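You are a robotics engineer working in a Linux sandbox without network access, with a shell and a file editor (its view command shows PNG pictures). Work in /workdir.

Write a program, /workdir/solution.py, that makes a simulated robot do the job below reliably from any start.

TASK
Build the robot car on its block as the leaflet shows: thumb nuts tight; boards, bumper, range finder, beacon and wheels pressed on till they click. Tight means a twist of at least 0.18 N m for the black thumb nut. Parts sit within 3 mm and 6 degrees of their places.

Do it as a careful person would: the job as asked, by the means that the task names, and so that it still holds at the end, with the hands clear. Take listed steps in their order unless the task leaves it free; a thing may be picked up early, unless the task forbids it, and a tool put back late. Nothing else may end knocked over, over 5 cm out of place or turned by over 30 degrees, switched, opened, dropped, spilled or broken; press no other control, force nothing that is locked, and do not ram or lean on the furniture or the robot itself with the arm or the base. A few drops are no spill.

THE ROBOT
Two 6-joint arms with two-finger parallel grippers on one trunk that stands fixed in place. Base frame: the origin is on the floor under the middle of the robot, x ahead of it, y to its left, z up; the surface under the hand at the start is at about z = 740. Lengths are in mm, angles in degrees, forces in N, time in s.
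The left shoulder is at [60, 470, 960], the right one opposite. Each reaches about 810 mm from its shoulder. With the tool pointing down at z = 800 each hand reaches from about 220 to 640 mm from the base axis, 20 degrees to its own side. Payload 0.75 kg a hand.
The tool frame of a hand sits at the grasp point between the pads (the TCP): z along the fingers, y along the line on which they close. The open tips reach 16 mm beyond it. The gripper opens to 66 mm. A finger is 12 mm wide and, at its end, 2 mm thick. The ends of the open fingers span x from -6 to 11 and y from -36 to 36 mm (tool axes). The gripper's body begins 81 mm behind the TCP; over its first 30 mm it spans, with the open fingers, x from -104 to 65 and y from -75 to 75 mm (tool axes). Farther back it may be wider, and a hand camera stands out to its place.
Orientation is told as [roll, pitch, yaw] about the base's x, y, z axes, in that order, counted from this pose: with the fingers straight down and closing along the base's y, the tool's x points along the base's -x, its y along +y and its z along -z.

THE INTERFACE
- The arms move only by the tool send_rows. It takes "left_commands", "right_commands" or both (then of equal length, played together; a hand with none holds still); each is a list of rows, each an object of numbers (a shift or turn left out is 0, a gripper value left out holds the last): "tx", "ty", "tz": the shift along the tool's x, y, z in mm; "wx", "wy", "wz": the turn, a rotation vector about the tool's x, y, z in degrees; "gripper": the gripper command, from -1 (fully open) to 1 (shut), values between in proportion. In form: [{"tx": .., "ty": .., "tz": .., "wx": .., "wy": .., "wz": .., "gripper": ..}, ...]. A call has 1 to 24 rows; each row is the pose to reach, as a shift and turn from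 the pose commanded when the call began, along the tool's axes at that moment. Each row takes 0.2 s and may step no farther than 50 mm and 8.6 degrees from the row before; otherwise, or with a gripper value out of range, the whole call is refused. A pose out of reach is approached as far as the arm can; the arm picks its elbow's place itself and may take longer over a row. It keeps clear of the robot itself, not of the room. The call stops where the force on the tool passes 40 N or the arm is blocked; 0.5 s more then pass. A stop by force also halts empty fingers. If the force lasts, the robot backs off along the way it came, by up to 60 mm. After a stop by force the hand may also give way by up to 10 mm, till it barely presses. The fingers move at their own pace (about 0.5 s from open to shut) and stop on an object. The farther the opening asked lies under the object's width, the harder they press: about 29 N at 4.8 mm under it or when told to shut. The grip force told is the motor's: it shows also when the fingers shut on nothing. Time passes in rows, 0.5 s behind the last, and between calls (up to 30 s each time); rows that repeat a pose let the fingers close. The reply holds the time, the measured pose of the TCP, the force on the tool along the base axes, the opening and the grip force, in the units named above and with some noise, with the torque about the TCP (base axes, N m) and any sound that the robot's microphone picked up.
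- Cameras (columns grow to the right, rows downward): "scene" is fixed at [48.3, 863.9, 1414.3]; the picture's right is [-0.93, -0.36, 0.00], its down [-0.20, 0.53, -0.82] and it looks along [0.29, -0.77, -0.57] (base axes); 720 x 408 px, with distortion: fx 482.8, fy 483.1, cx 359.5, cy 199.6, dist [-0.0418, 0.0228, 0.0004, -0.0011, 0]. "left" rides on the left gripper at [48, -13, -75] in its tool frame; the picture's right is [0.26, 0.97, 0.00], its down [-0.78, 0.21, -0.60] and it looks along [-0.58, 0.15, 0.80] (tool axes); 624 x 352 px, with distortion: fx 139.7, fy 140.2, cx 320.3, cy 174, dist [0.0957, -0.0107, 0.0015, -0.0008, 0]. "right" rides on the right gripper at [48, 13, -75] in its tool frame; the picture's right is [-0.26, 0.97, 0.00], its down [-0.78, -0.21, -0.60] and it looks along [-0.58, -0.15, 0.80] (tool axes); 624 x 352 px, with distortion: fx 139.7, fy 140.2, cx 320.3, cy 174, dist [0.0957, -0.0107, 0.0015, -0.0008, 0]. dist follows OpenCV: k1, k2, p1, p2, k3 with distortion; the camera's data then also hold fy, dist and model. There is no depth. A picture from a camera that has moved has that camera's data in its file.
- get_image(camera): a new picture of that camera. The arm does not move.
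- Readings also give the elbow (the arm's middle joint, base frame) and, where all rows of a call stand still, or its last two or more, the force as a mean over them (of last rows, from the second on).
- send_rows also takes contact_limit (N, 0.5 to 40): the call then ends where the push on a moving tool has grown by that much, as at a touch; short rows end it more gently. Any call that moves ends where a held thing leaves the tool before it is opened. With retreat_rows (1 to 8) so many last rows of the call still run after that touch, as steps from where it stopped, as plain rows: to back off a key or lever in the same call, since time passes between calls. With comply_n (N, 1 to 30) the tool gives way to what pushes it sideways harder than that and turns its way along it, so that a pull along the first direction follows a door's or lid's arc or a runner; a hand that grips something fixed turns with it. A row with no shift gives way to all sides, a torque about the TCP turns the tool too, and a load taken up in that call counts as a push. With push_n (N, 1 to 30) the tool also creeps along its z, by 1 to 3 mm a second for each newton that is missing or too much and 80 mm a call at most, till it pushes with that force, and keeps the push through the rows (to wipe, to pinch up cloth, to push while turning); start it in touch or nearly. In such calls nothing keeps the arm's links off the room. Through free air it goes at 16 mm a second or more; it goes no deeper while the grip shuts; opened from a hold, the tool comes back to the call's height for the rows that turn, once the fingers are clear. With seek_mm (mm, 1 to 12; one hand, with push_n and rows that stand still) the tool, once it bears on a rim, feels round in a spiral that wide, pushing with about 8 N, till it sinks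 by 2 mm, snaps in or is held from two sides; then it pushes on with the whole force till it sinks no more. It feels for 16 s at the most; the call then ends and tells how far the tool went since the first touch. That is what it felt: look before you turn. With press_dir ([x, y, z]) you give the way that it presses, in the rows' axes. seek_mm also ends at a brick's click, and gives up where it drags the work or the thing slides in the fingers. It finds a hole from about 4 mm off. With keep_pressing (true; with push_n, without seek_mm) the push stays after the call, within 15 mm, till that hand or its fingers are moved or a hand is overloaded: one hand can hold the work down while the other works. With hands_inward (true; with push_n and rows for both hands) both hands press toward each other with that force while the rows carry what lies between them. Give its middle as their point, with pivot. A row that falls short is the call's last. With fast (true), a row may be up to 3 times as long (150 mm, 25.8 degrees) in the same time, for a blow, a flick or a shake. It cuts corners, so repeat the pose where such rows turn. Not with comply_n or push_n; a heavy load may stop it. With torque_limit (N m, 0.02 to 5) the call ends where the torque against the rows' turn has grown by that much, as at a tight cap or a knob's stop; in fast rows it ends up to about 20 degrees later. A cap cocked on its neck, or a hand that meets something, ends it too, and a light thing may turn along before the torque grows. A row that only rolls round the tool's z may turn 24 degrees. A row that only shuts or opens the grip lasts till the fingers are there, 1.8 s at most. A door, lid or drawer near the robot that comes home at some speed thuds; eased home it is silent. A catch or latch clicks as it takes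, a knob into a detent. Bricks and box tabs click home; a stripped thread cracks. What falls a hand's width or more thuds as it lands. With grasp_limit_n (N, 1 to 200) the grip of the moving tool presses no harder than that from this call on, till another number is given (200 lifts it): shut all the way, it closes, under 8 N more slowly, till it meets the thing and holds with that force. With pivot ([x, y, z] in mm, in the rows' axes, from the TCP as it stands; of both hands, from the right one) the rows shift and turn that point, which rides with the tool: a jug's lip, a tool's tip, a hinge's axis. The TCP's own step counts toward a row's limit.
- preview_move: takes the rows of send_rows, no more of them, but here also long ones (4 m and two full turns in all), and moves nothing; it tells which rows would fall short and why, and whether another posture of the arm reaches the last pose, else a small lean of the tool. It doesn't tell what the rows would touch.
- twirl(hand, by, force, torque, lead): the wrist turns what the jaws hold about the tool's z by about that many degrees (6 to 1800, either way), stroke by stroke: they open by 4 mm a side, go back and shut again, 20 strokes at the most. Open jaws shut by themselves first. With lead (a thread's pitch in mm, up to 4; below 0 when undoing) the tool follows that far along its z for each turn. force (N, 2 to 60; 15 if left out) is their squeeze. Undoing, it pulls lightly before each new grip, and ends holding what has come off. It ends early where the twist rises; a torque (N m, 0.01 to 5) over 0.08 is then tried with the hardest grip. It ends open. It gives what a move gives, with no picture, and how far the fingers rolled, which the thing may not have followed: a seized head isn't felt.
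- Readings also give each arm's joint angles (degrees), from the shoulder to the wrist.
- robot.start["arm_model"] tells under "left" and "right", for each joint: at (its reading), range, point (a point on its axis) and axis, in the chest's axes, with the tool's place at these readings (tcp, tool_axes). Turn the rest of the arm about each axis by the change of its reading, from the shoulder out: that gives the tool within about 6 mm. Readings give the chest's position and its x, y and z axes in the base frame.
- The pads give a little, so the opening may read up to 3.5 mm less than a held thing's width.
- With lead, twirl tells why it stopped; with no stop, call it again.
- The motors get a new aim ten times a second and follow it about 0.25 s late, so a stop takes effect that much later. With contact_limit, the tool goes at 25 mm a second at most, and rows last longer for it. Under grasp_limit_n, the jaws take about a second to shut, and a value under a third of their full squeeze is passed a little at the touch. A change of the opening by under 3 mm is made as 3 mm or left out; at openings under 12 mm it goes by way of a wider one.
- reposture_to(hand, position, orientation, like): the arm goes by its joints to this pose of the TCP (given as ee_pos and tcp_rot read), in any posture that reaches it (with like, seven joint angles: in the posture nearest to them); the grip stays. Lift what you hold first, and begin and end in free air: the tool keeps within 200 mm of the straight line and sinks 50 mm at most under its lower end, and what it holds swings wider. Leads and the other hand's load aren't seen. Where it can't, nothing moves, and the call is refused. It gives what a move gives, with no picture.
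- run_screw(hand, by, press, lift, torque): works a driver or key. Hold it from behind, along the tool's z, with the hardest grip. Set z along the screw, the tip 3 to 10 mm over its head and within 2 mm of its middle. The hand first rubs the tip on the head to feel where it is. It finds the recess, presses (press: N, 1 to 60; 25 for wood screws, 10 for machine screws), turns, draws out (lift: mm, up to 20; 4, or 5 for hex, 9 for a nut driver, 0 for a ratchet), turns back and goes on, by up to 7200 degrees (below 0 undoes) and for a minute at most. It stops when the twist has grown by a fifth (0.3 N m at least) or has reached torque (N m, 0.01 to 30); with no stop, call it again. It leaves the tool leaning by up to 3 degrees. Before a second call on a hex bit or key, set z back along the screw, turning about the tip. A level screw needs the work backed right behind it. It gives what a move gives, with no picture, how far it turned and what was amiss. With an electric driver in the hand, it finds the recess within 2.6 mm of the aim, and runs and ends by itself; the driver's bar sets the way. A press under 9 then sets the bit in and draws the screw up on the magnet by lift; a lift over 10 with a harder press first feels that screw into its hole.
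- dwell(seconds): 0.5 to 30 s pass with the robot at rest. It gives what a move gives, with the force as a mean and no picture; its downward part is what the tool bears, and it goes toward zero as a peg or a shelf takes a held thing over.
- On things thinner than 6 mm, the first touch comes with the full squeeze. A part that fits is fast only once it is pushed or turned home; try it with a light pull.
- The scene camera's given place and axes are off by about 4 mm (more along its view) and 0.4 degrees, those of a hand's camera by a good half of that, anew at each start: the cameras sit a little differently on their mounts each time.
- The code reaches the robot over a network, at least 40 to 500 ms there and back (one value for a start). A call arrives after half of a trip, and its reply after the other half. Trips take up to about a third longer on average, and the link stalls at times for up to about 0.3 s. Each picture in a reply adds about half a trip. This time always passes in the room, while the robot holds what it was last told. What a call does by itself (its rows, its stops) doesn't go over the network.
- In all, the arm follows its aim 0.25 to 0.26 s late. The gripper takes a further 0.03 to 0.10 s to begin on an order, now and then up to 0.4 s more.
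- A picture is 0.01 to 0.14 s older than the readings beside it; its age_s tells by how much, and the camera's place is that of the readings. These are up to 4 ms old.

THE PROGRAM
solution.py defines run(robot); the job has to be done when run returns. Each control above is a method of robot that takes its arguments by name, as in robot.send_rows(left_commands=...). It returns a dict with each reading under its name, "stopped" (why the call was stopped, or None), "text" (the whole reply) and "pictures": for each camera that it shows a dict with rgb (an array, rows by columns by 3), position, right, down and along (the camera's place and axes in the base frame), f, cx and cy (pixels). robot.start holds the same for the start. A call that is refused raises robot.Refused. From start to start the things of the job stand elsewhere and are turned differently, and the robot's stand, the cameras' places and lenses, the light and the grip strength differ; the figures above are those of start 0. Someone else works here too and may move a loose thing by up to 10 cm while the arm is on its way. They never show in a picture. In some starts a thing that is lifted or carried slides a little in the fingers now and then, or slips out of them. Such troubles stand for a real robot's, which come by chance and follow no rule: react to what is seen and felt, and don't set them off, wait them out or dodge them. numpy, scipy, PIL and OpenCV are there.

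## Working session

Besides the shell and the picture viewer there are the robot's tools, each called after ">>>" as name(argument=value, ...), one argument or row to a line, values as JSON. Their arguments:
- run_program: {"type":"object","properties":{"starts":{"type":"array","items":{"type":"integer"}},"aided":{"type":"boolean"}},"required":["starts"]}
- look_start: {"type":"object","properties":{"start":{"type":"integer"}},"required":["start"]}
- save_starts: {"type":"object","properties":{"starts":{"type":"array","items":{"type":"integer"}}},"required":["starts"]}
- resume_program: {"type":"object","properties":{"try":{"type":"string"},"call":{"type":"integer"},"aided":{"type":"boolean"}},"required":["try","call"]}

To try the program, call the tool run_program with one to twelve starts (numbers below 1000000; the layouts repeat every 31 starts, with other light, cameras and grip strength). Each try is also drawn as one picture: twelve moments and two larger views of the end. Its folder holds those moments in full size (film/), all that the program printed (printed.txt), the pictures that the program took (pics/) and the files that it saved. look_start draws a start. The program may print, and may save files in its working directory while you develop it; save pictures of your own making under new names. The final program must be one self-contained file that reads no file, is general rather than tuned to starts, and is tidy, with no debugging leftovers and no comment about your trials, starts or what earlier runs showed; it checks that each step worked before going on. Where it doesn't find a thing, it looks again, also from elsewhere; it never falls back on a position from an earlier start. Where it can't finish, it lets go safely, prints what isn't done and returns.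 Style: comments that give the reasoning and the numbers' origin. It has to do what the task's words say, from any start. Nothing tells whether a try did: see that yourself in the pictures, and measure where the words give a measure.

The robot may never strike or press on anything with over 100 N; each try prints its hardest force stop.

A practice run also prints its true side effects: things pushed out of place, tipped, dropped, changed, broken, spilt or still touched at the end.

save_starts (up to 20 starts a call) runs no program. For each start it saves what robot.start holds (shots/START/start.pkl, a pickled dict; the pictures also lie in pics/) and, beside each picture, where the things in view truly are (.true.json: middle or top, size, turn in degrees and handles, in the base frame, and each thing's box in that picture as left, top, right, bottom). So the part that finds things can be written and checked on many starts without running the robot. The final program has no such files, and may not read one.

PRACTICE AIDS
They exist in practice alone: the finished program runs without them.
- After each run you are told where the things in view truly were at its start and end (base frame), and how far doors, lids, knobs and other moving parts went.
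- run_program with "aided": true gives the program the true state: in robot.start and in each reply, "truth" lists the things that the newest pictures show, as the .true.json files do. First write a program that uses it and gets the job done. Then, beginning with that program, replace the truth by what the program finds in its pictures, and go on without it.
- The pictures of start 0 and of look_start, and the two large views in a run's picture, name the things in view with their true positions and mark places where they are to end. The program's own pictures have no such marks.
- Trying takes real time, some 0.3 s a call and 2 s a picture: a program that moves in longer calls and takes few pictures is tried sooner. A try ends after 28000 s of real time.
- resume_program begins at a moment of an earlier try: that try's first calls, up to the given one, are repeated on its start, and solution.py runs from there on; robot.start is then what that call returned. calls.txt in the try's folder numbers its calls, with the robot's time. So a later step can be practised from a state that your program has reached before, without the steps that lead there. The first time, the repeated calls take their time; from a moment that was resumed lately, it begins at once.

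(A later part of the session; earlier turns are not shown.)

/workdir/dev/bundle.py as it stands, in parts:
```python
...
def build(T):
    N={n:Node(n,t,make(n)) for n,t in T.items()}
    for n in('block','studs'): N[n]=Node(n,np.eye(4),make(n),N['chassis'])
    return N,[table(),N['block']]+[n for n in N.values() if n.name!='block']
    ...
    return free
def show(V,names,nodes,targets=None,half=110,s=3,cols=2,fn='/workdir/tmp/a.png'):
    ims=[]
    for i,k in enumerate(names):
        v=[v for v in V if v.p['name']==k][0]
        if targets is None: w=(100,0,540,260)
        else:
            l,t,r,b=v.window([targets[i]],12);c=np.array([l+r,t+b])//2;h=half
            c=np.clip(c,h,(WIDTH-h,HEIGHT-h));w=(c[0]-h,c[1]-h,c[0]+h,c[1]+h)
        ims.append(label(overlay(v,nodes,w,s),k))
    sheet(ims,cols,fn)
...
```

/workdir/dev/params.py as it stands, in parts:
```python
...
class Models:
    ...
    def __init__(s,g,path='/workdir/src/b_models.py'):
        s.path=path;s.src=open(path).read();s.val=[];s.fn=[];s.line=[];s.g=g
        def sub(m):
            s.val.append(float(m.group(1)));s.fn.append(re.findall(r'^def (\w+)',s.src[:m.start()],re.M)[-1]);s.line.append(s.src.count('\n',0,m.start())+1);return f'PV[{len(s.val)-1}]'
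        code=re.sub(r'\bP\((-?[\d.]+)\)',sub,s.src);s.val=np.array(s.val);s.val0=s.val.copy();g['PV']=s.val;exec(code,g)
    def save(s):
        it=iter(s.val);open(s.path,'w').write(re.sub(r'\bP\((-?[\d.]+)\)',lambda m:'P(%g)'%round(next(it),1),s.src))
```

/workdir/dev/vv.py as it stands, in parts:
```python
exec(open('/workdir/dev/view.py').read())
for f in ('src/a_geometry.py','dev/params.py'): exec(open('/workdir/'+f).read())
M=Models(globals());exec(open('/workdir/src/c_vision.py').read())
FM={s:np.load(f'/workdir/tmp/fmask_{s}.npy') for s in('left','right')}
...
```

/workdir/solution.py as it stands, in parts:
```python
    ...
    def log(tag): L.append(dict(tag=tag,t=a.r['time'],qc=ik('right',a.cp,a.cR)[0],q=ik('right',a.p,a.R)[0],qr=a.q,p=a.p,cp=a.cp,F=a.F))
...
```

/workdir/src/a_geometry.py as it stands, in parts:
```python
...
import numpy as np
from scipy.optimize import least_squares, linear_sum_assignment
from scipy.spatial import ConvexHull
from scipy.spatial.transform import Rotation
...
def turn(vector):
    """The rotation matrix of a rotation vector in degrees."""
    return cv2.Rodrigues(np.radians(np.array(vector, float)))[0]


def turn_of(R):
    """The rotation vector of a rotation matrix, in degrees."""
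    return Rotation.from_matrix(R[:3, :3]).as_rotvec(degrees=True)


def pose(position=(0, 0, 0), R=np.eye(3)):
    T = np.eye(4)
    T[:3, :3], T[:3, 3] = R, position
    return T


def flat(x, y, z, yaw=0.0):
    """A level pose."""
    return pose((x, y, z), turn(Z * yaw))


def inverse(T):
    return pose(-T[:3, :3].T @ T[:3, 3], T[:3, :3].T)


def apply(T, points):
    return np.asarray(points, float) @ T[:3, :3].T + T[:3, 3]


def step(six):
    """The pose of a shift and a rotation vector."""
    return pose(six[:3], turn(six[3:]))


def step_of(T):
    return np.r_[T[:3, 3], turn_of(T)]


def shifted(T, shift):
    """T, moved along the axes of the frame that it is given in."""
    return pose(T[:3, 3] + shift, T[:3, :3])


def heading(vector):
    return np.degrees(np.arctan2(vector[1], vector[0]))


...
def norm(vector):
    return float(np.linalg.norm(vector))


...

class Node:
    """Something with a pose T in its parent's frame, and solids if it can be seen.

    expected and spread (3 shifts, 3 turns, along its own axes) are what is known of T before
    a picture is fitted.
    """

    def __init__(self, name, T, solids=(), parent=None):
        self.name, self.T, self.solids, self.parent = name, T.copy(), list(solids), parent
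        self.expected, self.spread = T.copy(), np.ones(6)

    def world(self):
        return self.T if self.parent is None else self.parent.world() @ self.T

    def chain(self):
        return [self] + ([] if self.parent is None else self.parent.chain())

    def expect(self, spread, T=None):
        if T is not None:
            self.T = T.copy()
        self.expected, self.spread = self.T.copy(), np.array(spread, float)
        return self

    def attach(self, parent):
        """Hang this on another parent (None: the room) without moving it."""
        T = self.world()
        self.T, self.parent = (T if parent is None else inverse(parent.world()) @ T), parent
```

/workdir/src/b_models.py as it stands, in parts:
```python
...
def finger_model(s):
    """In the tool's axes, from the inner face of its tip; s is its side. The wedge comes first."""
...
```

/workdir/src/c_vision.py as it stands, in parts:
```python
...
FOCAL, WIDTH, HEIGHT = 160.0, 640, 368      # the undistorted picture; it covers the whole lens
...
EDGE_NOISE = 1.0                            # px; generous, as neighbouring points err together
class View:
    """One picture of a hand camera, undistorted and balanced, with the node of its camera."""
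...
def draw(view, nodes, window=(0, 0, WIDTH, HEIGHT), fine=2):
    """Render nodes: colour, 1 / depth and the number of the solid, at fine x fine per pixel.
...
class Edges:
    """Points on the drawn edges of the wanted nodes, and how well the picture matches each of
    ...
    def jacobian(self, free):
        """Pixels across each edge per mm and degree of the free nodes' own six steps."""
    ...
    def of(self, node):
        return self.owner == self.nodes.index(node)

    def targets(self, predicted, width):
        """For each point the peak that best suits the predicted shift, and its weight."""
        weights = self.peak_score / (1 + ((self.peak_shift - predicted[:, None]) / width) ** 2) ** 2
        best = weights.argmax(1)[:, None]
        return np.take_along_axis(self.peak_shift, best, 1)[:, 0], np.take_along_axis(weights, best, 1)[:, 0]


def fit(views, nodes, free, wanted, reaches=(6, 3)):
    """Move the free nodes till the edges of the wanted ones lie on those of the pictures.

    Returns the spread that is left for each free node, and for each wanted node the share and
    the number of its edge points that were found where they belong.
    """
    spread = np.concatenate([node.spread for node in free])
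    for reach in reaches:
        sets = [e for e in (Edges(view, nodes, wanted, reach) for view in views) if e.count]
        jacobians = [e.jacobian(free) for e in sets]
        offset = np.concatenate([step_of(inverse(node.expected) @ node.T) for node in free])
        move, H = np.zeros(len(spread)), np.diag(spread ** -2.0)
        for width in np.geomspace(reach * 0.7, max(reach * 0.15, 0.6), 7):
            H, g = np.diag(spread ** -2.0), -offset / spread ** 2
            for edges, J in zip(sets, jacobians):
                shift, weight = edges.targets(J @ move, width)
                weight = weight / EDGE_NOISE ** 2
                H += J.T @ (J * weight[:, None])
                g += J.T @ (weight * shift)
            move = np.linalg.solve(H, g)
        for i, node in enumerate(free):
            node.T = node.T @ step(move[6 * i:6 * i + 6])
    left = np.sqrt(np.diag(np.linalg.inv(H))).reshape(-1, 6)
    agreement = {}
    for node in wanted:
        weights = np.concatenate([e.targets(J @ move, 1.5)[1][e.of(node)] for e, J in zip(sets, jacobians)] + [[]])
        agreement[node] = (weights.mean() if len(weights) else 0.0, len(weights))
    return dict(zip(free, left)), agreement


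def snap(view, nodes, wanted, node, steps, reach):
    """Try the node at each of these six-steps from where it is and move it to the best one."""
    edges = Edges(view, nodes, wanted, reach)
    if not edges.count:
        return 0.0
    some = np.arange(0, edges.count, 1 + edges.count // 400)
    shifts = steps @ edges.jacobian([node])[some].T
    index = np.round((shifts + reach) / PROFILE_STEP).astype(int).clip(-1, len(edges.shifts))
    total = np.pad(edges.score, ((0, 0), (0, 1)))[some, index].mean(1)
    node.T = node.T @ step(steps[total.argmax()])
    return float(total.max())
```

View /workdir/start0/pics/000_scene.png

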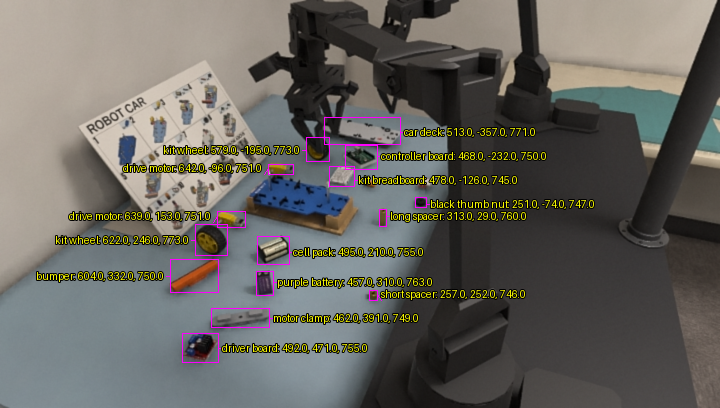

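```bash
cd /workdir; python - <<'E'
import re
s=open('src/a_geometry.py').read()
s=s.replace("from scipy.optimize import least_squares, linear_sum_assignment\n","from scipy.linalg import block_diag\n")
s=s.replace('''def shifted(T, shift):''','''def adjoint(T):
    """Turns a small six-step in the frame T into the same motion in the frame that T is given in."""
    R = T[:3, :3]
    return np.block([[R, np.radians(np.cross(T[:3, 3], R.T).T)], [np.zeros((3, 3)), R]])


def shifted(T, shift):''')
i=s.index('class Node:')
s=s[:i]+'''class Node:
    """Something with a pose T in its parent's frame, and solids if it can be seen.

    expected and covariance (of a six-step along its own axes) are what is known of T before a
    picture is fitted.
    """

    def __init__(self, name, T, solids=(), parent=None):
        self.name, self.T, self.solids, self.parent = name, T.copy(), list(solids), parent
        self.expected, self.covariance = T.copy(), np.eye(6)

    def world(self):
        return self.T if self.parent is None else self.parent.world() @ self.T

    def chain(self):
        return [self] + ([] if self.parent is None else self.parent.chain())

    def expect(self, spread, frame=None):
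        """Take it to be where it is, give or take a spread along and about the axes of a frame."""
        A = np.eye(6) if frame is None else adjoint(inverse(self.world()) @ frame)
        self.expected, self.covariance = self.T.copy(), A @ np.diag(np.square(spread)) @ A.T
        return self

    def attach(self, parent):
        """Hang this on another parent (None: the room) without moving it."""
        T = self.world()
        self.T, self.parent = (T if parent is None else inverse(parent.world()) @ T), parent
'''
open('src/a_geometry.py','w').write(s)
s=open('src/c_vision.py').read()
i=s.index('def fit(');j=s.index('def snap(')
s=s[:i]+'''def fit(views, nodes, free, wanted, reaches=(6, 3)):
    """Move the free nodes till the edges of the wanted ones lie on those of the pictures.

    The free nodes are left with their new covariance. Returns for each wanted node how well its
    edge points were found where they belong (0 to 1) and how many there are.
    """
    prior = np.linalg.inv(block_diag(*(node.covariance for node in free)))
    for reach in reaches:
        sets = [e for e in (Edges(view, nodes, wanted, reach) for view in views) if e.count]
        jacobians = [e.jacobian(free) for e in sets]
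        offset = np.concatenate([step_of(inverse(node.expected) @ node.T) for node in free])
        move = np.zeros(len(prior))
        for width in np.geomspace(reach * 0.7, max(reach * 0.15, 0.6), 7):
            H, g = prior.copy(), -prior @ offset
            for edges, J in zip(sets, jacobians):
                shift, weight = edges.targets(J @ move, width)
                weight = weight / EDGE_NOISE ** 2
                H += J.T @ (J * weight[:, None])
                g += J.T @ (weight * shift)
            move = np.linalg.solve(H, g)
        for i, node in enumerate(free):
            node.T = node.T @ step(move[6 * i:6 * i + 6])
    covariance = np.linalg.inv(H)
    for i, node in enumerate(free):
        node.covariance = covariance[6 * i:6 * i + 6, 6 * i:6 * i + 6]
    agreement = {}
    for node in wanted:
        weights = np.concatenate([e.targets(J @ move, 1.5)[1][e.of(node)] for e, J in zip(sets, jacobians)] + [[]])
        agreement[node] = (weights.mean() if len(weights) else 0.0, len(weights))
    return agreement


'''+s[j:]
open('src/c_vision.py','w').write(s)
E
cat > src/e_arm.py <<'E'


# ----------------------------------------------------------------------------------------------
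# An arm. Its joints are: waist, shoulder, elbow, forearm roll, wrist pitch, tool roll.
# ----------------------------------------------------------------------------------------------

SHOULDERS = {"left": np.array([60.0, 470.0, 960.0]), "right": np.array([60.0, -470.0, 960.0])}
UPPER_ARM, FOREARM, HAND, BEND = 305.85, 300.0, 199.7, 11.23      # from robot.start["arm_model"]
DOWN = np.diag([-1.0, 1.0, -1.0])                                 # the tool at roll, pitch, yaw 0
# Inside the joints' ranges by the sag. The elbow also keeps off the stretched arm and the wrist
# pitch off zero, where the robot would be free to flip the posture.
LOWEST, HIGHEST = np.array([-170, -95, 26, -168, 20, -168]), np.array([170, 66, 170, 168, 120, 168])
JOINT_PACE = np.array([7, 4.5, 8, 12, 12, 16])      # degrees a row; faster moves trip the force stop
ROW_SHIFT, ROW_TURN, MOST_ROWS = 45.0, 7.7, 24      # 90 % of what a row may step
FRICTION = np.array([0.15, 0.7, 0.45, 0.17, 0.25, 0.3])       # usual dead bands, degrees
STIFFNESS = np.array([43, 265, 227, 10.4, 37, 10.4])          # N m per radian
FULLY_OPEN = 66.0


def links(side, q):
    """A point on each joint's axis, the axes, and the tool's pose."""
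    waist = turn(Z * q[0])
    upper, fore = waist @ turn(Y * (q[1] + BEND)), waist @ turn(Y * (q[1] + q[2]))
    rolled = fore @ turn(Z * q[3])
    R = rolled @ turn(Y * q[4]) @ turn(Z * q[5])
    shoulder = SHOULDERS[side]
    elbow = shoulder + UPPER_ARM * upper[:, 2]
    wrist = elbow + FOREARM * fore[:, 2]
    return (np.array([shoulder, shoulder, elbow, wrist, wrist, wrist]),
            np.array([Z, waist[:, 1], waist[:, 1], fore[:, 2], rolled[:, 1], R[:, 2]]),
            pose(wrist + HAND * R[:, 2], R))


def forward(side, q):
    return links(side, q)[2]


def backward(side, T):
    """The joint angles of a tool pose, with the elbow up."""
    wrist = T[:3, 3] - HAND * T[:3, 2] - SHOULDERS[side]
    elbow = np.arccos(np.clip((wrist @ wrist - UPPER_ARM ** 2 - FOREARM ** 2) / (2 * UPPER_ARM * FOREARM), -1, 1))
    upper = (np.arctan2(np.hypot(*wrist[:2]), wrist[2])
             - np.arctan2(FOREARM * np.sin(elbow), UPPER_ARM + FOREARM * np.cos(elbow)))
    upper, elbow = np.degrees([upper, elbow])
    M = (turn(Z * heading(wrist)) @ turn(Y * (upper + elbow))).T @ T[:3, :3]
    return np.array([heading(wrist), upper - BEND, elbow + BEND, heading(M[:2, 2]),
                     np.degrees(np.arccos(np.clip(M[2, 2], -1, 1))), heading((-M[2, 0], M[2, 1]))])


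def twists(side, q):
    """The six-step of the tool per degree of each joint, as columns."""
    points, axes, T = links(side, q)
    return np.r_[(np.radians(np.cross(axes, T[:3, 3] - points)) @ T[:3, :3]).T, (axes @ T[:3, :3]).T]


def leaning(side, position, lean=0.0, spin=0.0):
    """A tool pose whose fingers point down and, by lean, away from the shoulder."""
    away = heading(np.array(position) - SHOULDERS[side])
    return pose(position, turn(Z * away) @ turn(Y * -lean) @ DOWN @ turn(Z * spin))


def camera_pose(picture):
    u, _, v = np.linalg.svd(np.array([picture["right"], picture["down"], picture["along"]], float).T)
    return pose(picture["position"], u @ v)


class Arm:
    """Moves the true tool, not the one that the motors tell of.

    A Kalman filter learns the difference from every picture. Its state is: an offset of each
    joint, a shift of the base, a fixed step at the tool (the camera's mount) and a step that only
    holds near the present posture. A second filter learns each joint's sag and friction, so that
    a move can be aimed beyond its goal by just what the joint will stay behind.
    """

    LOCAL = np.array([0.4, 0.4, 0.4, 0.1, 0.1, 0.1])      # what joint offsets leave unexplained
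    UNKNOWN = np.r_[[4, 2, 2, 2, 2, 2], [30, 30, 6], [1, 1, 1, 0.3, 0.3, 0.3], LOCAL]

    def __init__(self, robot, side):
        self.robot, self.side = robot, side
        self.error, self.covariance = np.zeros(21), np.diag(self.UNKNOWN ** 2)
        self.lag = np.c_[[0, -0.4, -0.1, 0, 0, 0], FRICTION / 2]
        self.lag_covariance = np.array([np.diag([band, band / 4]) ** 2 for band in FRICTION])
        self.tool = Node("tool", np.eye(4))
        self.fingers = [Node("finger", np.eye(4), finger_model(s), self.tool) for s in SIDES]
        self.q, self.balance, self.blur = None, np.ones(3), 1.1
        self.read(robot.start)
        self.aim, self.anchored = self.q.copy(), False
        self.told_mount = inverse(forward(side, self.q)) @ camera_pose(robot.start["pictures"][side])
        self.camera = Node("camera", self.told_mount, parent=self.tool)

    # What the readings mean.

    def true_pose(self, q):
        e = self.error
        return shifted(forward(self.side, q + e[:6]), e[6:9]) @ step(e[9:15] + e[15:])

    def joints(self, T):
        """The readings at which the true tool has the pose T."""
        e = self.error
        return backward(self.side, shifted(T @ inverse(step(e[9:15] + e[15:])), -e[6:9])) - e[:6]

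    def reaches(self, T, margin=0.0):
        q = self.joints(T)
        return bool(np.all(q > LOWEST + margin) and np.all(q < HIGHEST - margin))

    def read(self, reply):
        angles = Rotation.from_euler("xyz", reply[self.side + "_tcp_rot"], degrees=True)
        self.reply, self.width = reply, reply[self.side + "_grip_width"]
        self.stand(backward(self.side, pose(reply[self.side + "_ee_pos"], angles.as_matrix() @ DOWN)), self.width)

    def stand(self, q, width):
        """Put the nodes where they are at these readings. The local error fades over 40 degrees."""
        if self.q is not None:
            kept = np.r_[np.ones(15), np.full(6, np.exp(-norm(q - self.q) / 40))]
            self.error *= kept
            self.covariance = self.covariance * np.outer(kept, kept) + np.diag((1 - kept ** 2) * self.UNKNOWN ** 2)
        self.q, self.tool.T = q, self.true_pose(q)
        for s, finger in zip(SIDES, self.fingers):
            finger.T = flat(0, s * width / 2, 0)

    def look(self):
        picture = self.robot.get_image(camera=self.side)["pictures"][self.side]
        self.stand(backward(self.side, camera_pose(picture) @ inverse(self.told_mount)), self.width)
        return picture

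    def view(self, picture=None):
        return View(picture or self.look(), self.camera, self.balance, self.blur)

    def sight(self, view, nodes, free, wanted, reaches=(6, 3), guess=None):
        """Fit a picture with the tool free too, and learn from where the tool turns out to be."""
        before = self.true_pose(self.q)
        J = np.c_[twists(self.side, self.q + self.error[:6]), np.r_[before[:3, :3].T, np.zeros((3, 3))],
                  np.eye(6), np.eye(6)]
        S = J @ self.covariance @ J.T
        self.tool.expected, self.tool.covariance = before, S
        self.tool.T = before if guess is None else guess
        agreement = fit([view], nodes, [self.tool] + free, wanted, reaches)
        gain = self.covariance @ J.T @ np.linalg.inv(S)
        self.covariance = self.covariance - gain @ (S - self.tool.covariance) @ gain.T
        for _ in range(3):
            self.error = self.error + gain @ step_of(inverse(self.true_pose(self.q)) @ self.tool.T)
        return agreement

    # Moving.

    def anchor(self):
        """Make the commanded pose known again: rows count from it, and no reading tells it."""
        self.aim = self.q + self.lag[:, 0]
        T = forward(self.side, self.aim)
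        angles = Rotation.from_matrix(T[:3, :3] @ DOWN).as_euler("xyz", degrees=True)
        self.read(self.robot.reposture_to(hand=self.side, position=T[:3, 3].tolist(), orientation=angles.tolist(),
                                          like=list(map(float, self.reply[self.side + "_joint angles"]))))
        self.anchored = True

    def send(self, aims, width=None, **options):
        """Send joint aims as rows. Returns why the robot stopped, or None."""
        for first in range(0, len(aims), MOST_ROWS):
            part, origin = aims[first:first + MOST_ROWS], inverse(forward(self.side, self.aim))
            rows = [dict(zip(("tx", "ty", "tz", "wx", "wy", "wz"), step_of(origin @ forward(self.side, q)).tolist()))
                    for q in part]
            if width is not None:
                for row in rows:
                    row["gripper"] = float(np.clip(1 - 2 * width / FULLY_OPEN, -1, 1))
            self.read(self.robot.send_rows(**{self.side + "_commands": rows}, **options))
            self.aim = np.array(part[-1])
            if self.reply["stopped"]:
                self.aim, self.anchored = self.q.copy(), False
                return self.reply["stopped"]
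        return None

    def follow(self, path, pace=1.0, width=None, free=True):
        """Run through a list of joint readings, easing in and out. In free air, learn from the end."""
        path = np.array(path)
        poses = [forward(self.side, q) for q in path]
        steps = np.abs([step_of(inverse(a) @ b) for a, b in zip(poses, poses[1:])])
        rows = np.max([np.linalg.norm(steps[:, :3], axis=1) / ROW_SHIFT, np.linalg.norm(steps[:, 3:], axis=1) / ROW_TURN,
                       (np.abs(np.diff(path, axis=0)) / JOINT_PACE).max(1)], 0)
        times = np.r_[0, np.cumsum(rows + 1e-6)] / (0.9 * pace)
        count = int(np.ceil(times[-1] + min(2.5, 1.5 * times[-1])))
        speed = np.minimum(3, np.minimum(np.arange(1, count + 1), np.arange(count, 0, -1)))
        at = np.cumsum(speed) / speed.sum() * times[-1]
        aims, last, way = [], self.q, np.zeros(6)
        ahead = self.aim - self.q
        for q in np.array([np.interp(at, times, joint) for joint in path.T]).T:
            moves = np.abs(q - last) > (0.012, 0.015, 0.02, 0.04, 0.03, 0.08)     # about 0.12 mm each
            way = np.where(moves, np.sign(q - last), way)
            ahead = np.where(moves, self.lag[:, 0] + way * self.lag[:, 1], ahead)
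            last = np.where(moves, q, last)
            aims.append(last + ahead)
        travel = norm((path[-1] - path[0])[:5])
        self.lag_covariance += np.array([np.diag([1.0, 0.1]) * band ** 2 for band in FRICTION]) * (0.002 + travel / 400)
        stopped = self.send(aims + aims[-1:], width)
        if free and not stopped:
            for j in np.nonzero(way)[0]:
                H, C = np.array([1, way[j]]), self.lag_covariance[j]
                gain = C @ H / (H @ C @ H + 0.03 ** 2)
                self.lag[j] += gain * (self.aim[j] - self.q[j] - H @ self.lag[j])
                self.lag_covariance[j] = C - np.outer(gain, H @ C)
            self.lag[:, 1] = np.clip(self.lag[:, 1], FRICTION / 8, FRICTION * 2)
        return stopped

    def arc(self, goal, start=None):
        """The path on which all joints turn evenly."""
        return np.linspace(self.q if start is None else self.joints(start), self.joints(goal), 16)

    def line(self, goal, start=None):
        """The path on which the tool goes straight."""
        start = self.true_pose(self.q) if start is None else start
        six = step_of(inverse(start) @ goal)
        return np.array([self.joints(start @ step(six * share)) for share in np.linspace(0, 1, 12)])

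    def miss(self, goal, point=(0, 0, 0)):
        """How far a point of the tool is from where it would be at the goal, in the room's axes."""
        return apply(goal, point) - apply(self.tool.T, point)

    def settle(self, goal, tolerance=(0.3, 0.3, 0.6), point=(0, 0, 0), tries=6, free=True):
        for _ in range(tries):
            if norm(self.miss(goal, point) / tolerance) < 1 and norm(turn_of(inverse(goal) @ self.tool.T)) < 0.7:
                return True
            if self.follow(self.line(goal), 0.4, free=free):
                return False
        return norm(self.miss(goal, point) / tolerance) < 1

    def grip(self, width, **options):
        return self.send([self.aim], width, **options)
E
cat > dev/build.py <<'E'
"""python dev/build.py [dev script]: joins src/* into solution.py; with a script, appends the dev harness and it."""
import glob,re,sys
s=''.join(open(f).read() for f in sorted(glob.glob('/workdir/src/*.py')))
s=re.sub(r'\bP\((-?[\d.]+)\)',r'\1',s)
if len(sys.argv)>1: s+='\n\n'+open('/workdir/dev/harness.py').read()+'\n\n'+open(sys.argv[1]).read()
compile(s,'solution.py','exec');open('/workdir/solution.py','w').write(s);print(len(s.splitlines()),'lines')
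E
cat > dev/lib.py <<'E'
"offline: all of src in this namespace plus viewing helpers"
import glob,re,pickle,json,time,sys,os
P=lambda v:v
for f in sorted(glob.glob('/workdir/src/*.py')): exec(compile(open(f).read(),f,'exec'))
exec(open('/workdir/dev/harness.py').read())
from PIL import Image
def load(f): return Loader(open(f,'rb')).load()
def label(im,t):
    im=np.ascontiguousarray(im);cv2.putText(im,str(t),(3,14),0,0.45,(255,255,0),1);return im
def sheet(ims,cols,fn='/workdir/tmp/a.png'):
    h=max(i.shape[0] for i in ims);w=max(i.shape[1] for i in ims);rows=-(-len(ims)//cols);o=np.zeros((rows*h,cols*w,3),np.uint8)
    for k,i in enumerate(ims): o[k//cols*h:k//cols*h+i.shape[0],k%cols*w:k%cols*w+i.shape[1]]=i
    Image.fromarray(o).save(fn)
E
cat > dev/harness.py <<'E'
import pickle,time,os,sys
np.set_printoptions(suppress=True,linewidth=220,precision=2)
class Proxy:
    "counts and logs calls"
    def __init__(s,robot,n=0,verbose=False):
        s.robot,s.n,s.start,s.Refused,s.verbose,s.log=robot,n,robot.start,robot.Refused,verbose,open('log.txt','w')
    def __getattr__(s,name):
        def call(**kw):
            r=getattr(s.robot,name)(**kw);s.n+=1
            a={k:(len(v) if k.endswith('commands') else v) for k,v in kw.items()}
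            print('####',s.n,name,a,'\n',r.get('text'),file=s.log,flush=True)
            return r
        return call
def _cls(n): return globals()[n]
def _new(n): c=globals()[n];return c.__new__(c)
class _Named:
    pass
class Saver(pickle.Pickler):
    def persistent_id(s,o):
        if isinstance(o,Proxy): return 'robot'
        if (isinstance(o,type) or callable(o)) and globals().get(getattr(o,'__name__',''),None) is o and getattr(o,'__module__',None)==_cls.__module__: return 'g:'+o.__name__
class Loader(pickle.Unpickler):
    robot=None
    def persistent_load(s,p): return Loader.robot if p=='robot' else globals()[p[2:]]
def dump(o,f):
    with open(f,'wb') as h: Saver(h).dump(o)
def overlay(v,nodes,window=None,s=2,gamma=.75):
    window=window or (0,0,WIDTH,HEIGHT);l,t,r,b=window
    col,near,num,_=draw(v,nodes,window,s)
    im=cv2.resize(v.image[t:b,l:r],None,fx=s,fy=s,interpolation=cv2.INTER_CUBIC).clip(0,255);im=(255*(im/255)**gamma).astype(np.uint8)
    g=col.sum(2);e=np.zeros(g.shape,bool);e[:,1:]|=np.abs(np.diff(g,axis=1))>14;e[1:]|=np.abs(np.diff(g,axis=0))>14
    im[e]=(0.5*im[e]+0.5*np.array([255,40,255])).astype(np.uint8);return im
E
cat > tmp/x1.py <<'E'
POSES=[(440,-70,900,20,0,20),(470,-20,905,35,-75,40),(520,-200,920,0,-120,66),(440,-440,920,0,-100,66),(300,-220,920,0,0,66),(280,-120,920,0,60,66),(560,-80,920,35,120,66),(600,-360,920,35,120,66),(440,-400,920,20,120,66)]
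def run(robot):
    robot=Proxy(robot);arms={s:Arm(robot,s) for s in SHOULDERS};out={'start':{k:v for k,v in robot.start.items()},'shots':[]}
    for s,a in arms.items():
        q=a.q.copy();a.anchor();print(s,'anchor',a.q-q,a.aim-a.q,a.reply['time'])
    m={'left':-1,'right':1}
    park={s:leaning(s,(280,-470*m[s],1000)) for s in m}
    arms['left'].follow(arms['left'].arc(park['left']))
    for s in('right','left'):
        a=arms[s]
        for k,(x,y,z,l,sp,w) in enumerate(POSES):
            G=leaning(s,(x,y*m[s],z),l,sp*m[s])
            st=a.follow(a.arc(G),width=w);print(s,k,a.reaches(G),st,'miss',a.miss(G),a.reply['time'])
            p=a.look();out['shots'].append((s,a.q.copy(),a.width,dict(p)))
            if s=='right' and k in(0,1,3,6):
                for d in((0,0,0),(0,0,-15),(1,0,0),(0,1,0),(0,0,-4),(-1,-1,0)):
                    G=shifted(G,d);e=[]
                    for i in range(6):
                        a.follow(a.line(G),.4);e.append(a.miss(G))
                        if norm(e[-1]/(.3,.3,.6))<1:break
                    print('   ',d,*[np.round(x,1) for x in e])
                print('   lag',a.lag[:,0],a.lag[:,1])
        a.follow(a.arc(park[s]))
    dump(out,'survey.pkl')
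E
python dev/build.py tmp/x1.py
```

```text
903 lines
```

>>> run_program(
  starts=[0],
  aided=true,
)

```text
start 0: the program ran to its end; ended at 272 s after 168 calls; force stops 0; side effects: none; picture: runs/008_start0/film.png
truly, at the start (base frame, mm): drive motor middle [639.0, 153.0, 751.0], turned 177.0 degrees; drive motor middle [642.0, -96.0, 751.0], turned 15.0 degrees; motor clamp middle [462.0, 391.0, 749.0], turned 33.0 degrees; cell pack middle [495.0, 210.0, 755.0], turned -124.0 degrees; short spacer middle [257.0, 252.0, 746.0], turned 70.0 degrees; long spacer middle [313.0, 29.0, 760.0], turned 120.0 degrees; car deck middle [513.0, -357.0, 771.0], turned -94.0 degrees; purple battery middle [457.0, 310.0, 763.0], turned -150.0 degrees; kit wheel middle [622.0, 246.0, 773.0], turned 86.0 degrees; kit wheel middle [579.0, -195.0, 773.0], turned 79.0 degrees; driver board middle [492.0, 471.0, 755.0], turned -84.0 degrees; bumper middle [604.0, 332.0, 750.0], turned 68.0 degrees; black thumb nut middle [251.0, -74.0, 747.0], turned -42.0 degrees; black thumb nut middle [498.0, -39.0, 747.0], turned 72.0 degrees; kit breadboard middle [478.0, -126.0, 745.0], turned -87.0 degrees; controller board middle [468.0, -232.0, 750.0], turned -30.0 degrees
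truly, at the end (base frame, mm): drive motor middle [639.0, 153.0, 751.0], turned 177.0 degrees; drive motor middle [642.0, -96.0, 751.0], turned 15.0 degrees; motor clamp middle [462.0, 391.0, 749.0], turned 33.0 degrees; short spacer middle [257.0, 252.0, 746.0], turned 70.0 degrees; long spacer middle [313.0, 29.0, 760.0], turned 120.0 degrees; car deck middle [513.0, -357.0, 771.0], turned -94.0 degrees; purple battery middle [457.0, 310.0, 763.0], turned -150.0 degrees; kit wheel middle [622.0, 246.0, 773.0], turned 86.0 degrees; kit wheel middle [579.0, -195.0, 773.0], turned 79.0 degrees; driver board middle [492.0, 471.0, 755.0], turned -84.0 degrees; bumper middle [604.0, 332.0, 750.0], turned 68.0 degrees; black thumb nut middle [251.0, -74.0, 747.0], turned -42.0 degrees; kit breadboard middle [478.0, -126.0, 745.0], turned -87.0 degrees; controller board middle [468.0, -232.0, 750.0], turned -30.0 degrees; range finder middle [261.0, -158.0, 749.0], turned 88.0 degrees; beacon middle [395.0, -111.0, 749.0], turned 169.0 degrees
] [-0.1  0.4  0.9] [-0.9 -0.4 -1.5] [-0.5 -0.5 -1.5] [-0.1  0.8 -0. ]
    (0, 1, 0) [0.  0.4 0.8] [-0.1 -0.7 -0.6] [-0.5  0.2 -0.8] [-0.2  0.1  0.8] [ 0.3 -0.3 -0.2] [ 0.4 -0.4 -0.5]
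    (0, 0, -4) [0.1 0.7 0.3] [0.7 0.3 0.8] [-0.1  0.1  0.4]
    (-1, -1, 0) [-0.6 -0.6 -1. ] [ 0.5 -0.3  0.5] [ 0.6 -0.1  0.5] [-0.1 -0.5 -1.4] [-1.3 -0.4 -0.6] [0.5 1.4 1.2]
   lag [ 0.07 -1.23 -0.68 -0.03 -0.05  0.4 ] [0.12 0.87 0.35 0.11 0.12 0.04]
right 2 True None miss [-1.2  0.3 -0.4] 110.1
right 3 True None miss [-2.7 -0.3 -4.2] 114.1
    (0, 0, 0) [1.  0.2 2.5] [-0.3 -0.4 -2.9] [0.2 0.2 0.3] [0.4 0.7 1.1] [-0.3  0.4 -1.3] [-0.7 -0.7 -1.7]
    (0, 0, -15) [ 0.1  0.4 -0. ] [0.7 0.3 0.9] [ 0.6 -0.1  0.5] [-0.2 -0.1  0.1]
    (1, 0, 0) [ 0.3 -0.1  0.5] [ 0.1 -0.3  0.3] [-0.4 -0.3  0.7] [-1.2 -0.7 -1.3] [-0.3 -0.4 -0.1] [-0.2 -0.1 -0.2]
    (0, 1, 0) [ 0.1  0.9 -0.1] [1.  0.2 1. ] [0.7 0.2 1.2] [-0.3 -0.8 -0.4] [-0.5 -0.9 -1.1] [ 0.2 -0.1  1. ]
    (0, 0, -4) [-0.5 -0.1  0.1] [-0.   0.3  1. ] [-0.2  0.2  0.8] [-0.5  0.2 -0.3] [0.  0.3 0.6] [-0.1  0.2 -1. ]
    (-1, -1, 0) [-0.1 -0.7 -0.5] [0.7 0.1 0.8] [0.8 0.3 0.7] [ 0.  -0.1 -0.5]
   lag [ 0.04 -0.9  -0.44 -0.04  0.12  0.23] [0.09 0.69 0.41 0.06 0.16 0.19]
right 4 True None miss [-0.3 -0.1 -0.3] 163.6
right 5 True None miss [0.  0.7 1.2] 167.4
right 6 True None miss [ 1.4 -0.5  1.4] 172.3
    (0, 0, 0) [-1.1 -0.2 -0.3] [1.2 0.7 5. ] [1.4 0.1 2.8] [0.1 0.5 1.4] [-0.2 -0.4 -0.3] [-0.1 -0.3 -1.1]
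    (0, 0, -15) [-1.6 -0.6 -4.8] [-0.1 -0.6  0.6] [0.9 1.1 2.1] [ 0.4 -0.6  0.2] [ 0.3 -0.5  0. ] [-0.9  0.6 -0.7]
    (1, 0, 0) [ 0.4  0.1 -0.5] [ 0.3 -0.2  0.5] [-0.3  0.6  0.5] [-0.3  0.8 -0.3] [ 1.2 -0.7  0.3] [ 0.2 -0.4  0.5]
    (0, 1, 0) [-0.1  0.5  1. ] [-0.5  0.1  0.2] [ 0.  -0.2 -0.6] [-0.1  0.1 -0.4]
    (0, 0, -4) [-0.9  0.1 -1.7] [-0.1 -0.   0.2]
    (-1, -1, 0) [ 0.2 -1.  -0.2] [-0.6  0.4 -0.3] [-0.5  0.8 -0.2] [ 0.2  0.3 -0.3] [-0.2 -0.2 -0.5] [ 0.  -0.6 -0.4]
   lag [-0.02 -1.22 -0.64 -0.11  0.09  0.12] [0.11 0.93 0.42 0.12 0.16 0.14]
right 7 True None miss [-0.2  0.6 -3.5] 219.7
right 8 True None miss [-2.1 -0.4 -4.2] 223.1
left 0 True None miss [ 2.4 -3.2  5.1] 233.4
left 1 True None miss [-1.6  0.   0.4] 238.1
left 2 True None miss [-0.4 -0.4 -1. ] 242.1
left 3 True None miss [1.4 0.  3.7] 246.0
left 4 True None miss [-0.1  0.2 -0.5] 250.1
left 5 True None miss [-1.2 -0.6 -0.9] 254.2
left 6 True None miss [1.4 1.7 2.6] 259.0
left 7 True None miss [ 1.6 -1.   3.2] 262.8
left 8 True None miss [-0.6  1.4 -4.1] 266.4
```

```bash
cd /workdir; sed -n 1,45p runs/008_start0/log.txt | cut -c1-250; head -12 runs/008_start0/printed.txt; head -8 runs/008_start0/calls.txt | cut -c1-200
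```

```text
#### 1 reposture_to {'hand': 'left', 'position': [365.43651707785455, 200.9438021730607, 1043.762326706389], 'orientation': [0.17107696356492916, 0.3234118231812846, -0.20293758104449353], 'like': [41.3, 10.0, 0.0, 81.0, 0.1, 89.9, 41.1]} 
 time: 1.0
left_ee_pos: [365.9, 200.9, 1040.0]
left_tcp_rot: [0.5, 0.6, -0.2]
left_contact_force: [2.2, -1.9, 3.5]
left_wrist_torque: [-0.1, 0.08, -0.02]
left_grip_width: 66.0
left_grip_force: 0.1
left_joint angles: [41.3, 10.0, 0.0, 81.1, 0.0, 89.8, 41.1]
left_elbow: [143.1, 397.0, 1245.1]
right_ee_pos: [333.7, -111.1, 986.2]
right_tcp_rot: [-0.6, 0.5, 0.3]
right_contact_force: [0.4, 0.5, 0.0]
right_wrist_torque: [0.07, -0.03, 0.02]
right_grip_width: 66.0
right_grip_force: 0.0
right_joint angles: [52.6, 19.5, 0.0, 77.6, 0.1, 83.7, 52.3]
right_elbow: [154.8, -346.0, 1222.9]
chest position: [0.2, 0.1, 960.1]
chest axes: [[1.0, 0.0, 0.0], [0.0, 1.0, 0.0], [0.0, 0.0, 1.0]]
#### 2 reposture_to {'hand': 'right', 'position': [333.8300154199815, -111.02964342270695, 989.967924077512], 'orientation': [-0.20359250250962754, 0.19525871476216353, 0.20240511737997918], 'like': [52.6, 19.5, 0.0, 77.6, 0.1, 83.7, 52.3]} 
 time: 2.2
left_ee_pos: [366.0, 200.8, 1039.9]
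left_tcp_rot: [0.6, 0.6, -0.2]
left_contact_force: [2.5, -1.4, 2.9]
left_wrist_torque: [-0.04, 0.14, 0.01]
left_grip_width: 66.0
left_grip_force: 0.0
left_joint angles: [41.3, 10.0, 0.0, 81.1, 0.0, 89.8, 41.1]
left_elbow: [143.1, 397.0, 1245.1]
right_ee_pos: [333.1, -111.3, 985.2]
right_tcp_rot: [-0.6, 0.7, 0.2]
right_contact_force: [4.6, 3.8, 4.0]
right_wrist_torque: [-0.21, 0.08, 0.01]
right_grip_width: 66.0
right_grip_force: 0.0
right_joint angles: [52.6, 19.5, 0.0, 77.7, 0.2, 83.7, 52.3]
right_elbow: [154.8, -346.0, 1222.9]
chest position: [0.2, 0.1, 960.1]
chest axes: [[1.0, 0.0, 0.0], [0.0, 1.0, 0.0], [0.0, 0.0, 1.0]]
#### 3 send_rows {'left_commands': 13} 
 time: 5.8
left_ee_pos: [279.9, 469.3, 999.0]
left_tcp_rot: [-0.1, 0.2, -0.1]
left_contact_force: [8.9, -0.6, 2.9]
left anchor [ 0.01 -0.02  0.1   0.07 -0.16  0.01] [-0.01 -0.38 -0.2  -0.07  0.16 -0.01] 1.0
right anchor [-0.02  0.02  0.18  0.16 -0.08 -0.04] [ 0.02 -0.42 -0.28 -0.16  0.08  0.04] 2.2
right 0 True None miss [1.4 1.6 4.7] 8.9
    (0, 0, 0) [1.  1.1 4.6] [-0.5  1.   2.8] [ 0.2 -0.   2.3] [ 0.3 -0.3  1.7] [0.  0.2 1.2] [-0.4 -0.3  0.1]
    (0, 0, -15) [ 0.  -1.5 -5. ] [ 0.3 -0.2  0.2] [0.1 0.4 1.1] [0.3 0.5 1.6] [0.2 0.3 1. ] [ 0.3 -0.8 -0.7]
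    (1, 0, 0) [-0.7  0.1 -1.2] [ 0.1 -0.3  0.4] [0.7 0.3 1.6] [0.6 0.4 0.3] [0.4 0.2 0.6] [0.5 0.5 0.2]
    (0, 1, 0) [-0.1  0.2  0.5] [-0.2  0.3 -0.3] [-0.1 -0.4 -0.6] [-0.2 -0.5 -0.5] [0.2 0.3 0.6] [ 0.7 -0.2  0.2]
    (0, 0, -4) [-0.1 -0.8 -0.6] [1.  0.6 1.8] [ 0.2  0.2 -0.3] [-0.7  0.7 -0.2] [-0.4  0.7  0.2] [ 1.3 -1.2  0.4]
    (-1, -1, 0) [ 0.3 -0.1  0.4] [0.3 0.3 0.2] [-0.2 -0.1 -0.7] [-0.3 -0.3 -0.8] [-0.2 -0.3  0.3] [0.1 0.7 0.7]
   lag [ 0.04 -1.25 -0.43 -0.08 -0.    0.21] [0.12 0.84 0.4  0.06 0.11 0.12]
right 1 True None miss [ 0.5 -0.   0. ] 65.2
    (0, 0, 0) [-0.9 -1.  -1. ] [0.5 1.  1.3] [1.  1.2 1.3] [ 1.2 -0.2  0.2] [ 0.  -0.2  0.3]
1 1.0 s reposture_to
2 2.2 s reposture_to
3 5.8 s send_rows
4 8.9 s send_rows
5 9.5 s get_image
6 11.1 s send_rows
7 12.4 s send_rows
8 13.8 s send_rows
```

```bash
cd /workdir; cat > tmp/t.py <<'E'
exec(open('dev/lib.py').read())
L=open('runs/008_start0/log.txt').read().split('####')[1:]
for s,m in(('right',np.ones(6)),('left',np.array([-1,1,1,-1,1,-1]))):
    D=[];Q=[]
    for b in L:
        g=lambda k:np.array(eval(re.search(k+r': (\[.*?\])',b).group(1)))
        if s+'_ee_pos' not in b: continue
        T=pose(g(s+'_ee_pos'),Rotation.from_euler('xyz',g(s+'_tcp_rot'),degrees=True).as_matrix()@DOWN);q=np.delete(g(s+'_joint angles'),2)*m
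        D.append(np.r_[backward(s,T)-q,T[:3,3]-forward(s,q)[:3,3],turn_of(T@inverse(forward(s,q)))]);Q.append(np.r_[q,T[:3,3],turn_of(T@inverse(pose(R=DOWN)))])
    D=np.array(D);Q=np.array(Q);print(s,'\n',D.mean(0),'\n',D.std(0))
    if s=='left':
        np.set_printoptions(precision=3);print(Q[10:100:8]);print(np.diff(Q[10:120],axis=0).std(0)/1.41)
E
python tmp/t.py
```

```text
right 
 [ 0.   -0.    0.    0.01 -0.01  0.04  0.01  0.06  0.03  0.03  0.   -0.04] 
 [0.03 0.04 0.06 0.08 0.07 0.09 0.24 0.26 0.34 0.06 0.05 0.05]
left 
 [-0.02  0.01  0.03 -0.   -0.06 -0.09  0.08 -0.08 -0.19 -0.   -0.02  0.07] 
 [0.03 0.05 0.03 0.02 0.04 0.04 0.16 0.12 0.17 0.02 0.04 0.03]
[[ -0.1 -25.4 126.7  -0.1  79.   -0.  278.2 469.4 998.2  -0.1   0.2   0. ]
 [ -0.1 -25.5 126.8  -0.1  78.9  -0.  277.9 469.4 998.2  -0.1   0.1   0. ]
 [ -0.  -25.6 126.8  -0.1  78.9  -0.  278.  469.4 998.3  -0.1   0.1   0. ]
 [ -0.  -25.7 126.8  -0.1  78.9   0.1 278.  469.4 998.4  -0.1   0.    0. ]
 [ -0.  -25.7 126.8  -0.1  78.9   0.1 277.9 469.5 998.5  -0.1   0.    0. ]
 [ -0.  -25.7 126.8  -0.1  78.9   0.1 277.9 469.5 998.6  -0.1  -0.1  -0. ]
 [ -0.  -25.8 126.8  -0.1  78.9   0.1 277.9 469.5 998.7  -0.1  -0.1  -0. ]
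 [ -0.  -25.8 126.8  -0.1  78.9   0.1 277.9 469.5 998.7  -0.1  -0.1  -0. ]
 [ -0.  -25.8 126.8  -0.1  78.9   0.1 278.1 469.6 998.8  -0.1  -0.1  -0. ]
 [ -0.  -25.8 126.8  -0.1  78.9   0.1 278.1 469.6 998.8  -0.1  -0.1  -0. ]
 [ -0.  -25.8 126.8  -0.1  78.9   0.1 278.1 469.6 998.8  -0.1  -0.1  -0. ]
 [ -0.  -25.8 126.8  -0.1  78.9   0.1 278.1 469.6 998.8  -0.1  -0.1  -0. ]]
[0.007 0.013 0.007 0.    0.007 0.007 0.02  0.01  0.019 0.    0.012 0.   ]
```

```bash
cd /workdir; cat > tmp/x2.py <<'E'
def run(robot):
    robot=Proxy(robot);a=Arm(robot,'right');rec=[]
    G=leaning('right',(440,-70,880),20,0);a.follow(a.arc(shifted(G,(0,0,60))));a.follow(a.line(G));q0=a.aim.copy()
    def go(q,rows=2,tag=''):
        a.send([q]*rows);r=a.reply;rec.append((tag,r['time'],q.copy(),a.q.copy(),np.delete(r['right_joint angles'],2),np.array(r['right_ee_pos']),np.array(r['right_tcp_rot']),np.array(r['right_contact_force'])))
    for j,st,n in((1,.15,14),(2,.12,10),(0,.05,7),(4,.08,7),(3,.1,6)):
        q=a.aim.copy()
        for d in [1]*4+[-1]*(n+3)+[1]*(n+3):
            q[j]+=d*st;go(q,2,j)
    for k in range(4): go(q,10,9)
    dump(rec,'rec.pkl')
E
python dev/build.py tmp/x2.py
```

```text
890 lines
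```

>>> run_program(
  starts=[0],
  aided=true,
)

```text
start 0: the program ran to its end; ended at 212 s after 144 calls; force stops 0; side effects: none; picture: runs/009_start0/film.png
truly, at the start (base frame, mm): drive motor middle [639.0, 153.0, 751.0], turned 177.0 degrees; drive motor middle [642.0, -96.0, 751.0], turned 15.0 degrees; motor clamp middle [462.0, 391.0, 749.0], turned 33.0 degrees; cell pack middle [495.0, 210.0, 755.0], turned -124.0 degrees; short spacer middle [257.0, 252.0, 746.0], turned 70.0 degrees; long spacer middle [313.0, 29.0, 760.0], turned 120.0 degrees; car deck middle [513.0, -357.0, 771.0], turned -94.0 degrees; purple battery middle [457.0, 310.0, 763.0], turned -150.0 degrees; kit wheel middle [622.0, 246.0, 773.0], turned 86.0 degrees; kit wheel middle [579.0, -195.0, 773.0], turned 79.0 degrees; driver board middle [492.0, 471.0, 755.0], turned -84.0 degrees; bumper middle [604.0, 332.0, 750.0], turned 68.0 degrees; black thumb nut middle [251.0, -74.0, 747.0], turned -42.0 degrees; black thumb nut middle [498.0, -39.0, 747.0], turned 72.0 degrees; kit breadboard middle [478.0, -126.0, 745.0], turned -87.0 degrees; controller board middle [468.0, -232.0, 750.0], turned -30.0 degrees
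truly, at the end (base frame, mm): drive motor middle [639.0, 153.0, 751.0], turned 177.0 degrees; drive motor middle [642.0, -96.0, 751.0], turned 15.0 degrees; motor clamp middle [462.0, 391.0, 749.0], turned 33.0 degrees; cell pack middle [495.0, 210.0, 755.0], turned -124.0 degrees; short spacer middle [257.0, 252.0, 746.0], turned 70.0 degrees; long spacer middle [313.0, 29.0, 760.0], turned 120.0 degrees; car deck middle [513.0, -357.0, 771.0], turned -94.0 degrees; purple battery middle [457.0, 310.0, 763.0], turned -150.0 degrees; kit wheel middle [622.0, 246.0, 773.0], turned 86.0 degrees; kit wheel middle [579.0, -195.0, 773.0], turned 79.0 degrees; driver board middle [492.0, 471.0, 755.0], turned -84.0 degrees; bumper middle [604.0, 332.0, 750.0], turned 68.0 degrees; black thumb nut middle [251.0, -74.0, 747.0], turned -42.0 degrees; black thumb nut middle [498.0, -39.0, 747.0], turned 72.0 degrees; kit breadboard middle [478.0, -126.0, 745.0], turned -87.0 degrees; controller board middle [468.0, -232.0, 750.0], turned -30.0 degrees
```

```bash
cd /workdir; cat > tmp/t.py <<'E'
exec(open('dev/lib.py').read())
R=load('runs/009_start0/rec.pkl')
def fuse(qr,p,r):
    T=pose(p,Rotation.from_euler('xyz',r,degrees=True).as_matrix()@DOWN);J=twists('right',qr);e=step_of(inverse(forward('right',qr))@T);W=1/np.array([.04]*3+[.03]*3)
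    return qr+np.linalg.lstsq(np.r_[J*W[:,None],np.eye(6)/.03],np.r_[e*W,np.zeros(6)],rcond=None)[0]
im=np.full((520,1500,3),255,np.uint8);F=np.array([fuse(*r[4:7]) for r in R]);A=np.array([r[2] for r in R]);B=np.array([r[3] for r in R])
for j in range(6):
    y0=45+j*85;sc=(150,28,45,120,100,100)[j];cv2.line(im,(0,y0),(1500,y0),(200,200,200));cv2.putText(im,f'{j} {85/sc:.2f}deg',(0,y0-25),0,.4,(0,0,0))
    for D,c in((A,(0,0,255)),(B,(0,200,0)),(F,(255,0,0))):
        cv2.polylines(im,[np.int32(np.c_[np.arange(len(R))*10+40,y0-(D[:,j]-(A[:,j].max()+A[:,j].min())/2)*sc])],False,c)
Image.fromarray(im).save('tmp/a.png')
for j in(1,2,0,4,3):
    k=[i for i,r in enumerate(R) if r[0]==j];print(j,' '.join(f'{A[i,j]-F[i,j]:.2f}/{F[i,j]-F[i-1,j]:.2f}' for i in k[1:]))
E
python tmp/t.py
```

```text
1 0.41/0.08 0.56/-0.00 0.38/0.33 0.22/0.01 0.06/0.01 -0.15/0.06 -0.29/-0.01 -0.43/-0.01 -0.60/0.01 -0.73/-0.02 -0.85/-0.03 -0.97/-0.03 -1.09/-0.03 -1.20/-0.04 -1.25/-0.10 -1.30/-0.10 -1.41/-0.04 -1.33/-0.23 -1.41/-0.07 -1.52/-0.04 -1.31/-0.06 -1.11/-0.06 -0.93/-0.03 -0.75/-0.03 -0.58/-0.02 -0.41/-0.02 -0.26/-0.01 -0.12/0.01 0.02/0.01 0.17/0.01 0.30/0.02 0.44/0.01 0.44/0.15 0.28/0.32 0.40/0.03 0.52/0.03 0.46/0.21
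2 0.25/0.03 0.31/0.05 0.43/0.00 0.32/-0.01 0.20/0.00 0.09/-0.02 -0.00/-0.03 0.12/-0.24 0.06/-0.06 -0.08/0.02 -0.03/-0.16 -0.14/-0.01 -0.20/-0.06 -0.13/-0.18 -0.15/-0.10 -0.28/0.00 -0.12/-0.04 -0.03/0.03 0.10/-0.00 0.13/0.09 0.22/0.03 0.34/-0.00 0.44/0.02 0.34/0.22 0.32/0.14 0.02/0.42 -0.00/0.14 0.09/0.02 0.21/0.01
0 0.19/0.00 0.23/0.01 0.28/0.00 0.23/0.01 0.18/-0.00 0.12/0.01 0.07/0.00 0.02/-0.00 -0.03/-0.00 0.03/-0.11 0.07/-0.09 0.02/-0.00 -0.03/-0.00 0.04/-0.01 0.09/0.00 0.14/-0.00 0.18/0.01 0.25/-0.02 0.22/0.09 0.25/0.01 0.29/0.02 0.32/0.02 0.21/0.16
4 -0.20/0.48 -0.12/0.00 -0.04/0.00 -0.11/-0.00 -0.19/0.00 -0.27/-0.00 -0.45/0.10 -0.16/-0.36 -0.24/0.00 -0.32/-0.01 -0.40/0.00 -0.48/0.00 -0.55/-0.00 -0.47/-0.01 -0.39/-0.00 -0.29/-0.02 -0.22/0.01 -0.14/0.00 -0.07/0.00 0.01/-0.00 0.01/0.08 0.05/0.04 0.12/0.00
3 0.03/0.00 0.12/0.01 -0.29/0.50 -0.46/0.07 -0.55/-0.00 -0.24/-0.42 -0.34/-0.00 -0.43/-0.00 -0.53/-0.00 -0.63/-0.00 -0.76/0.03 -0.75/-0.10 -0.65/-0.00 -0.55/-0.00 -0.45/-0.00 -0.35/0.00 -0.25/-0.00 -0.15/0.00 -0.04/-0.01 0.04/0.02 -0.36/0.50
```

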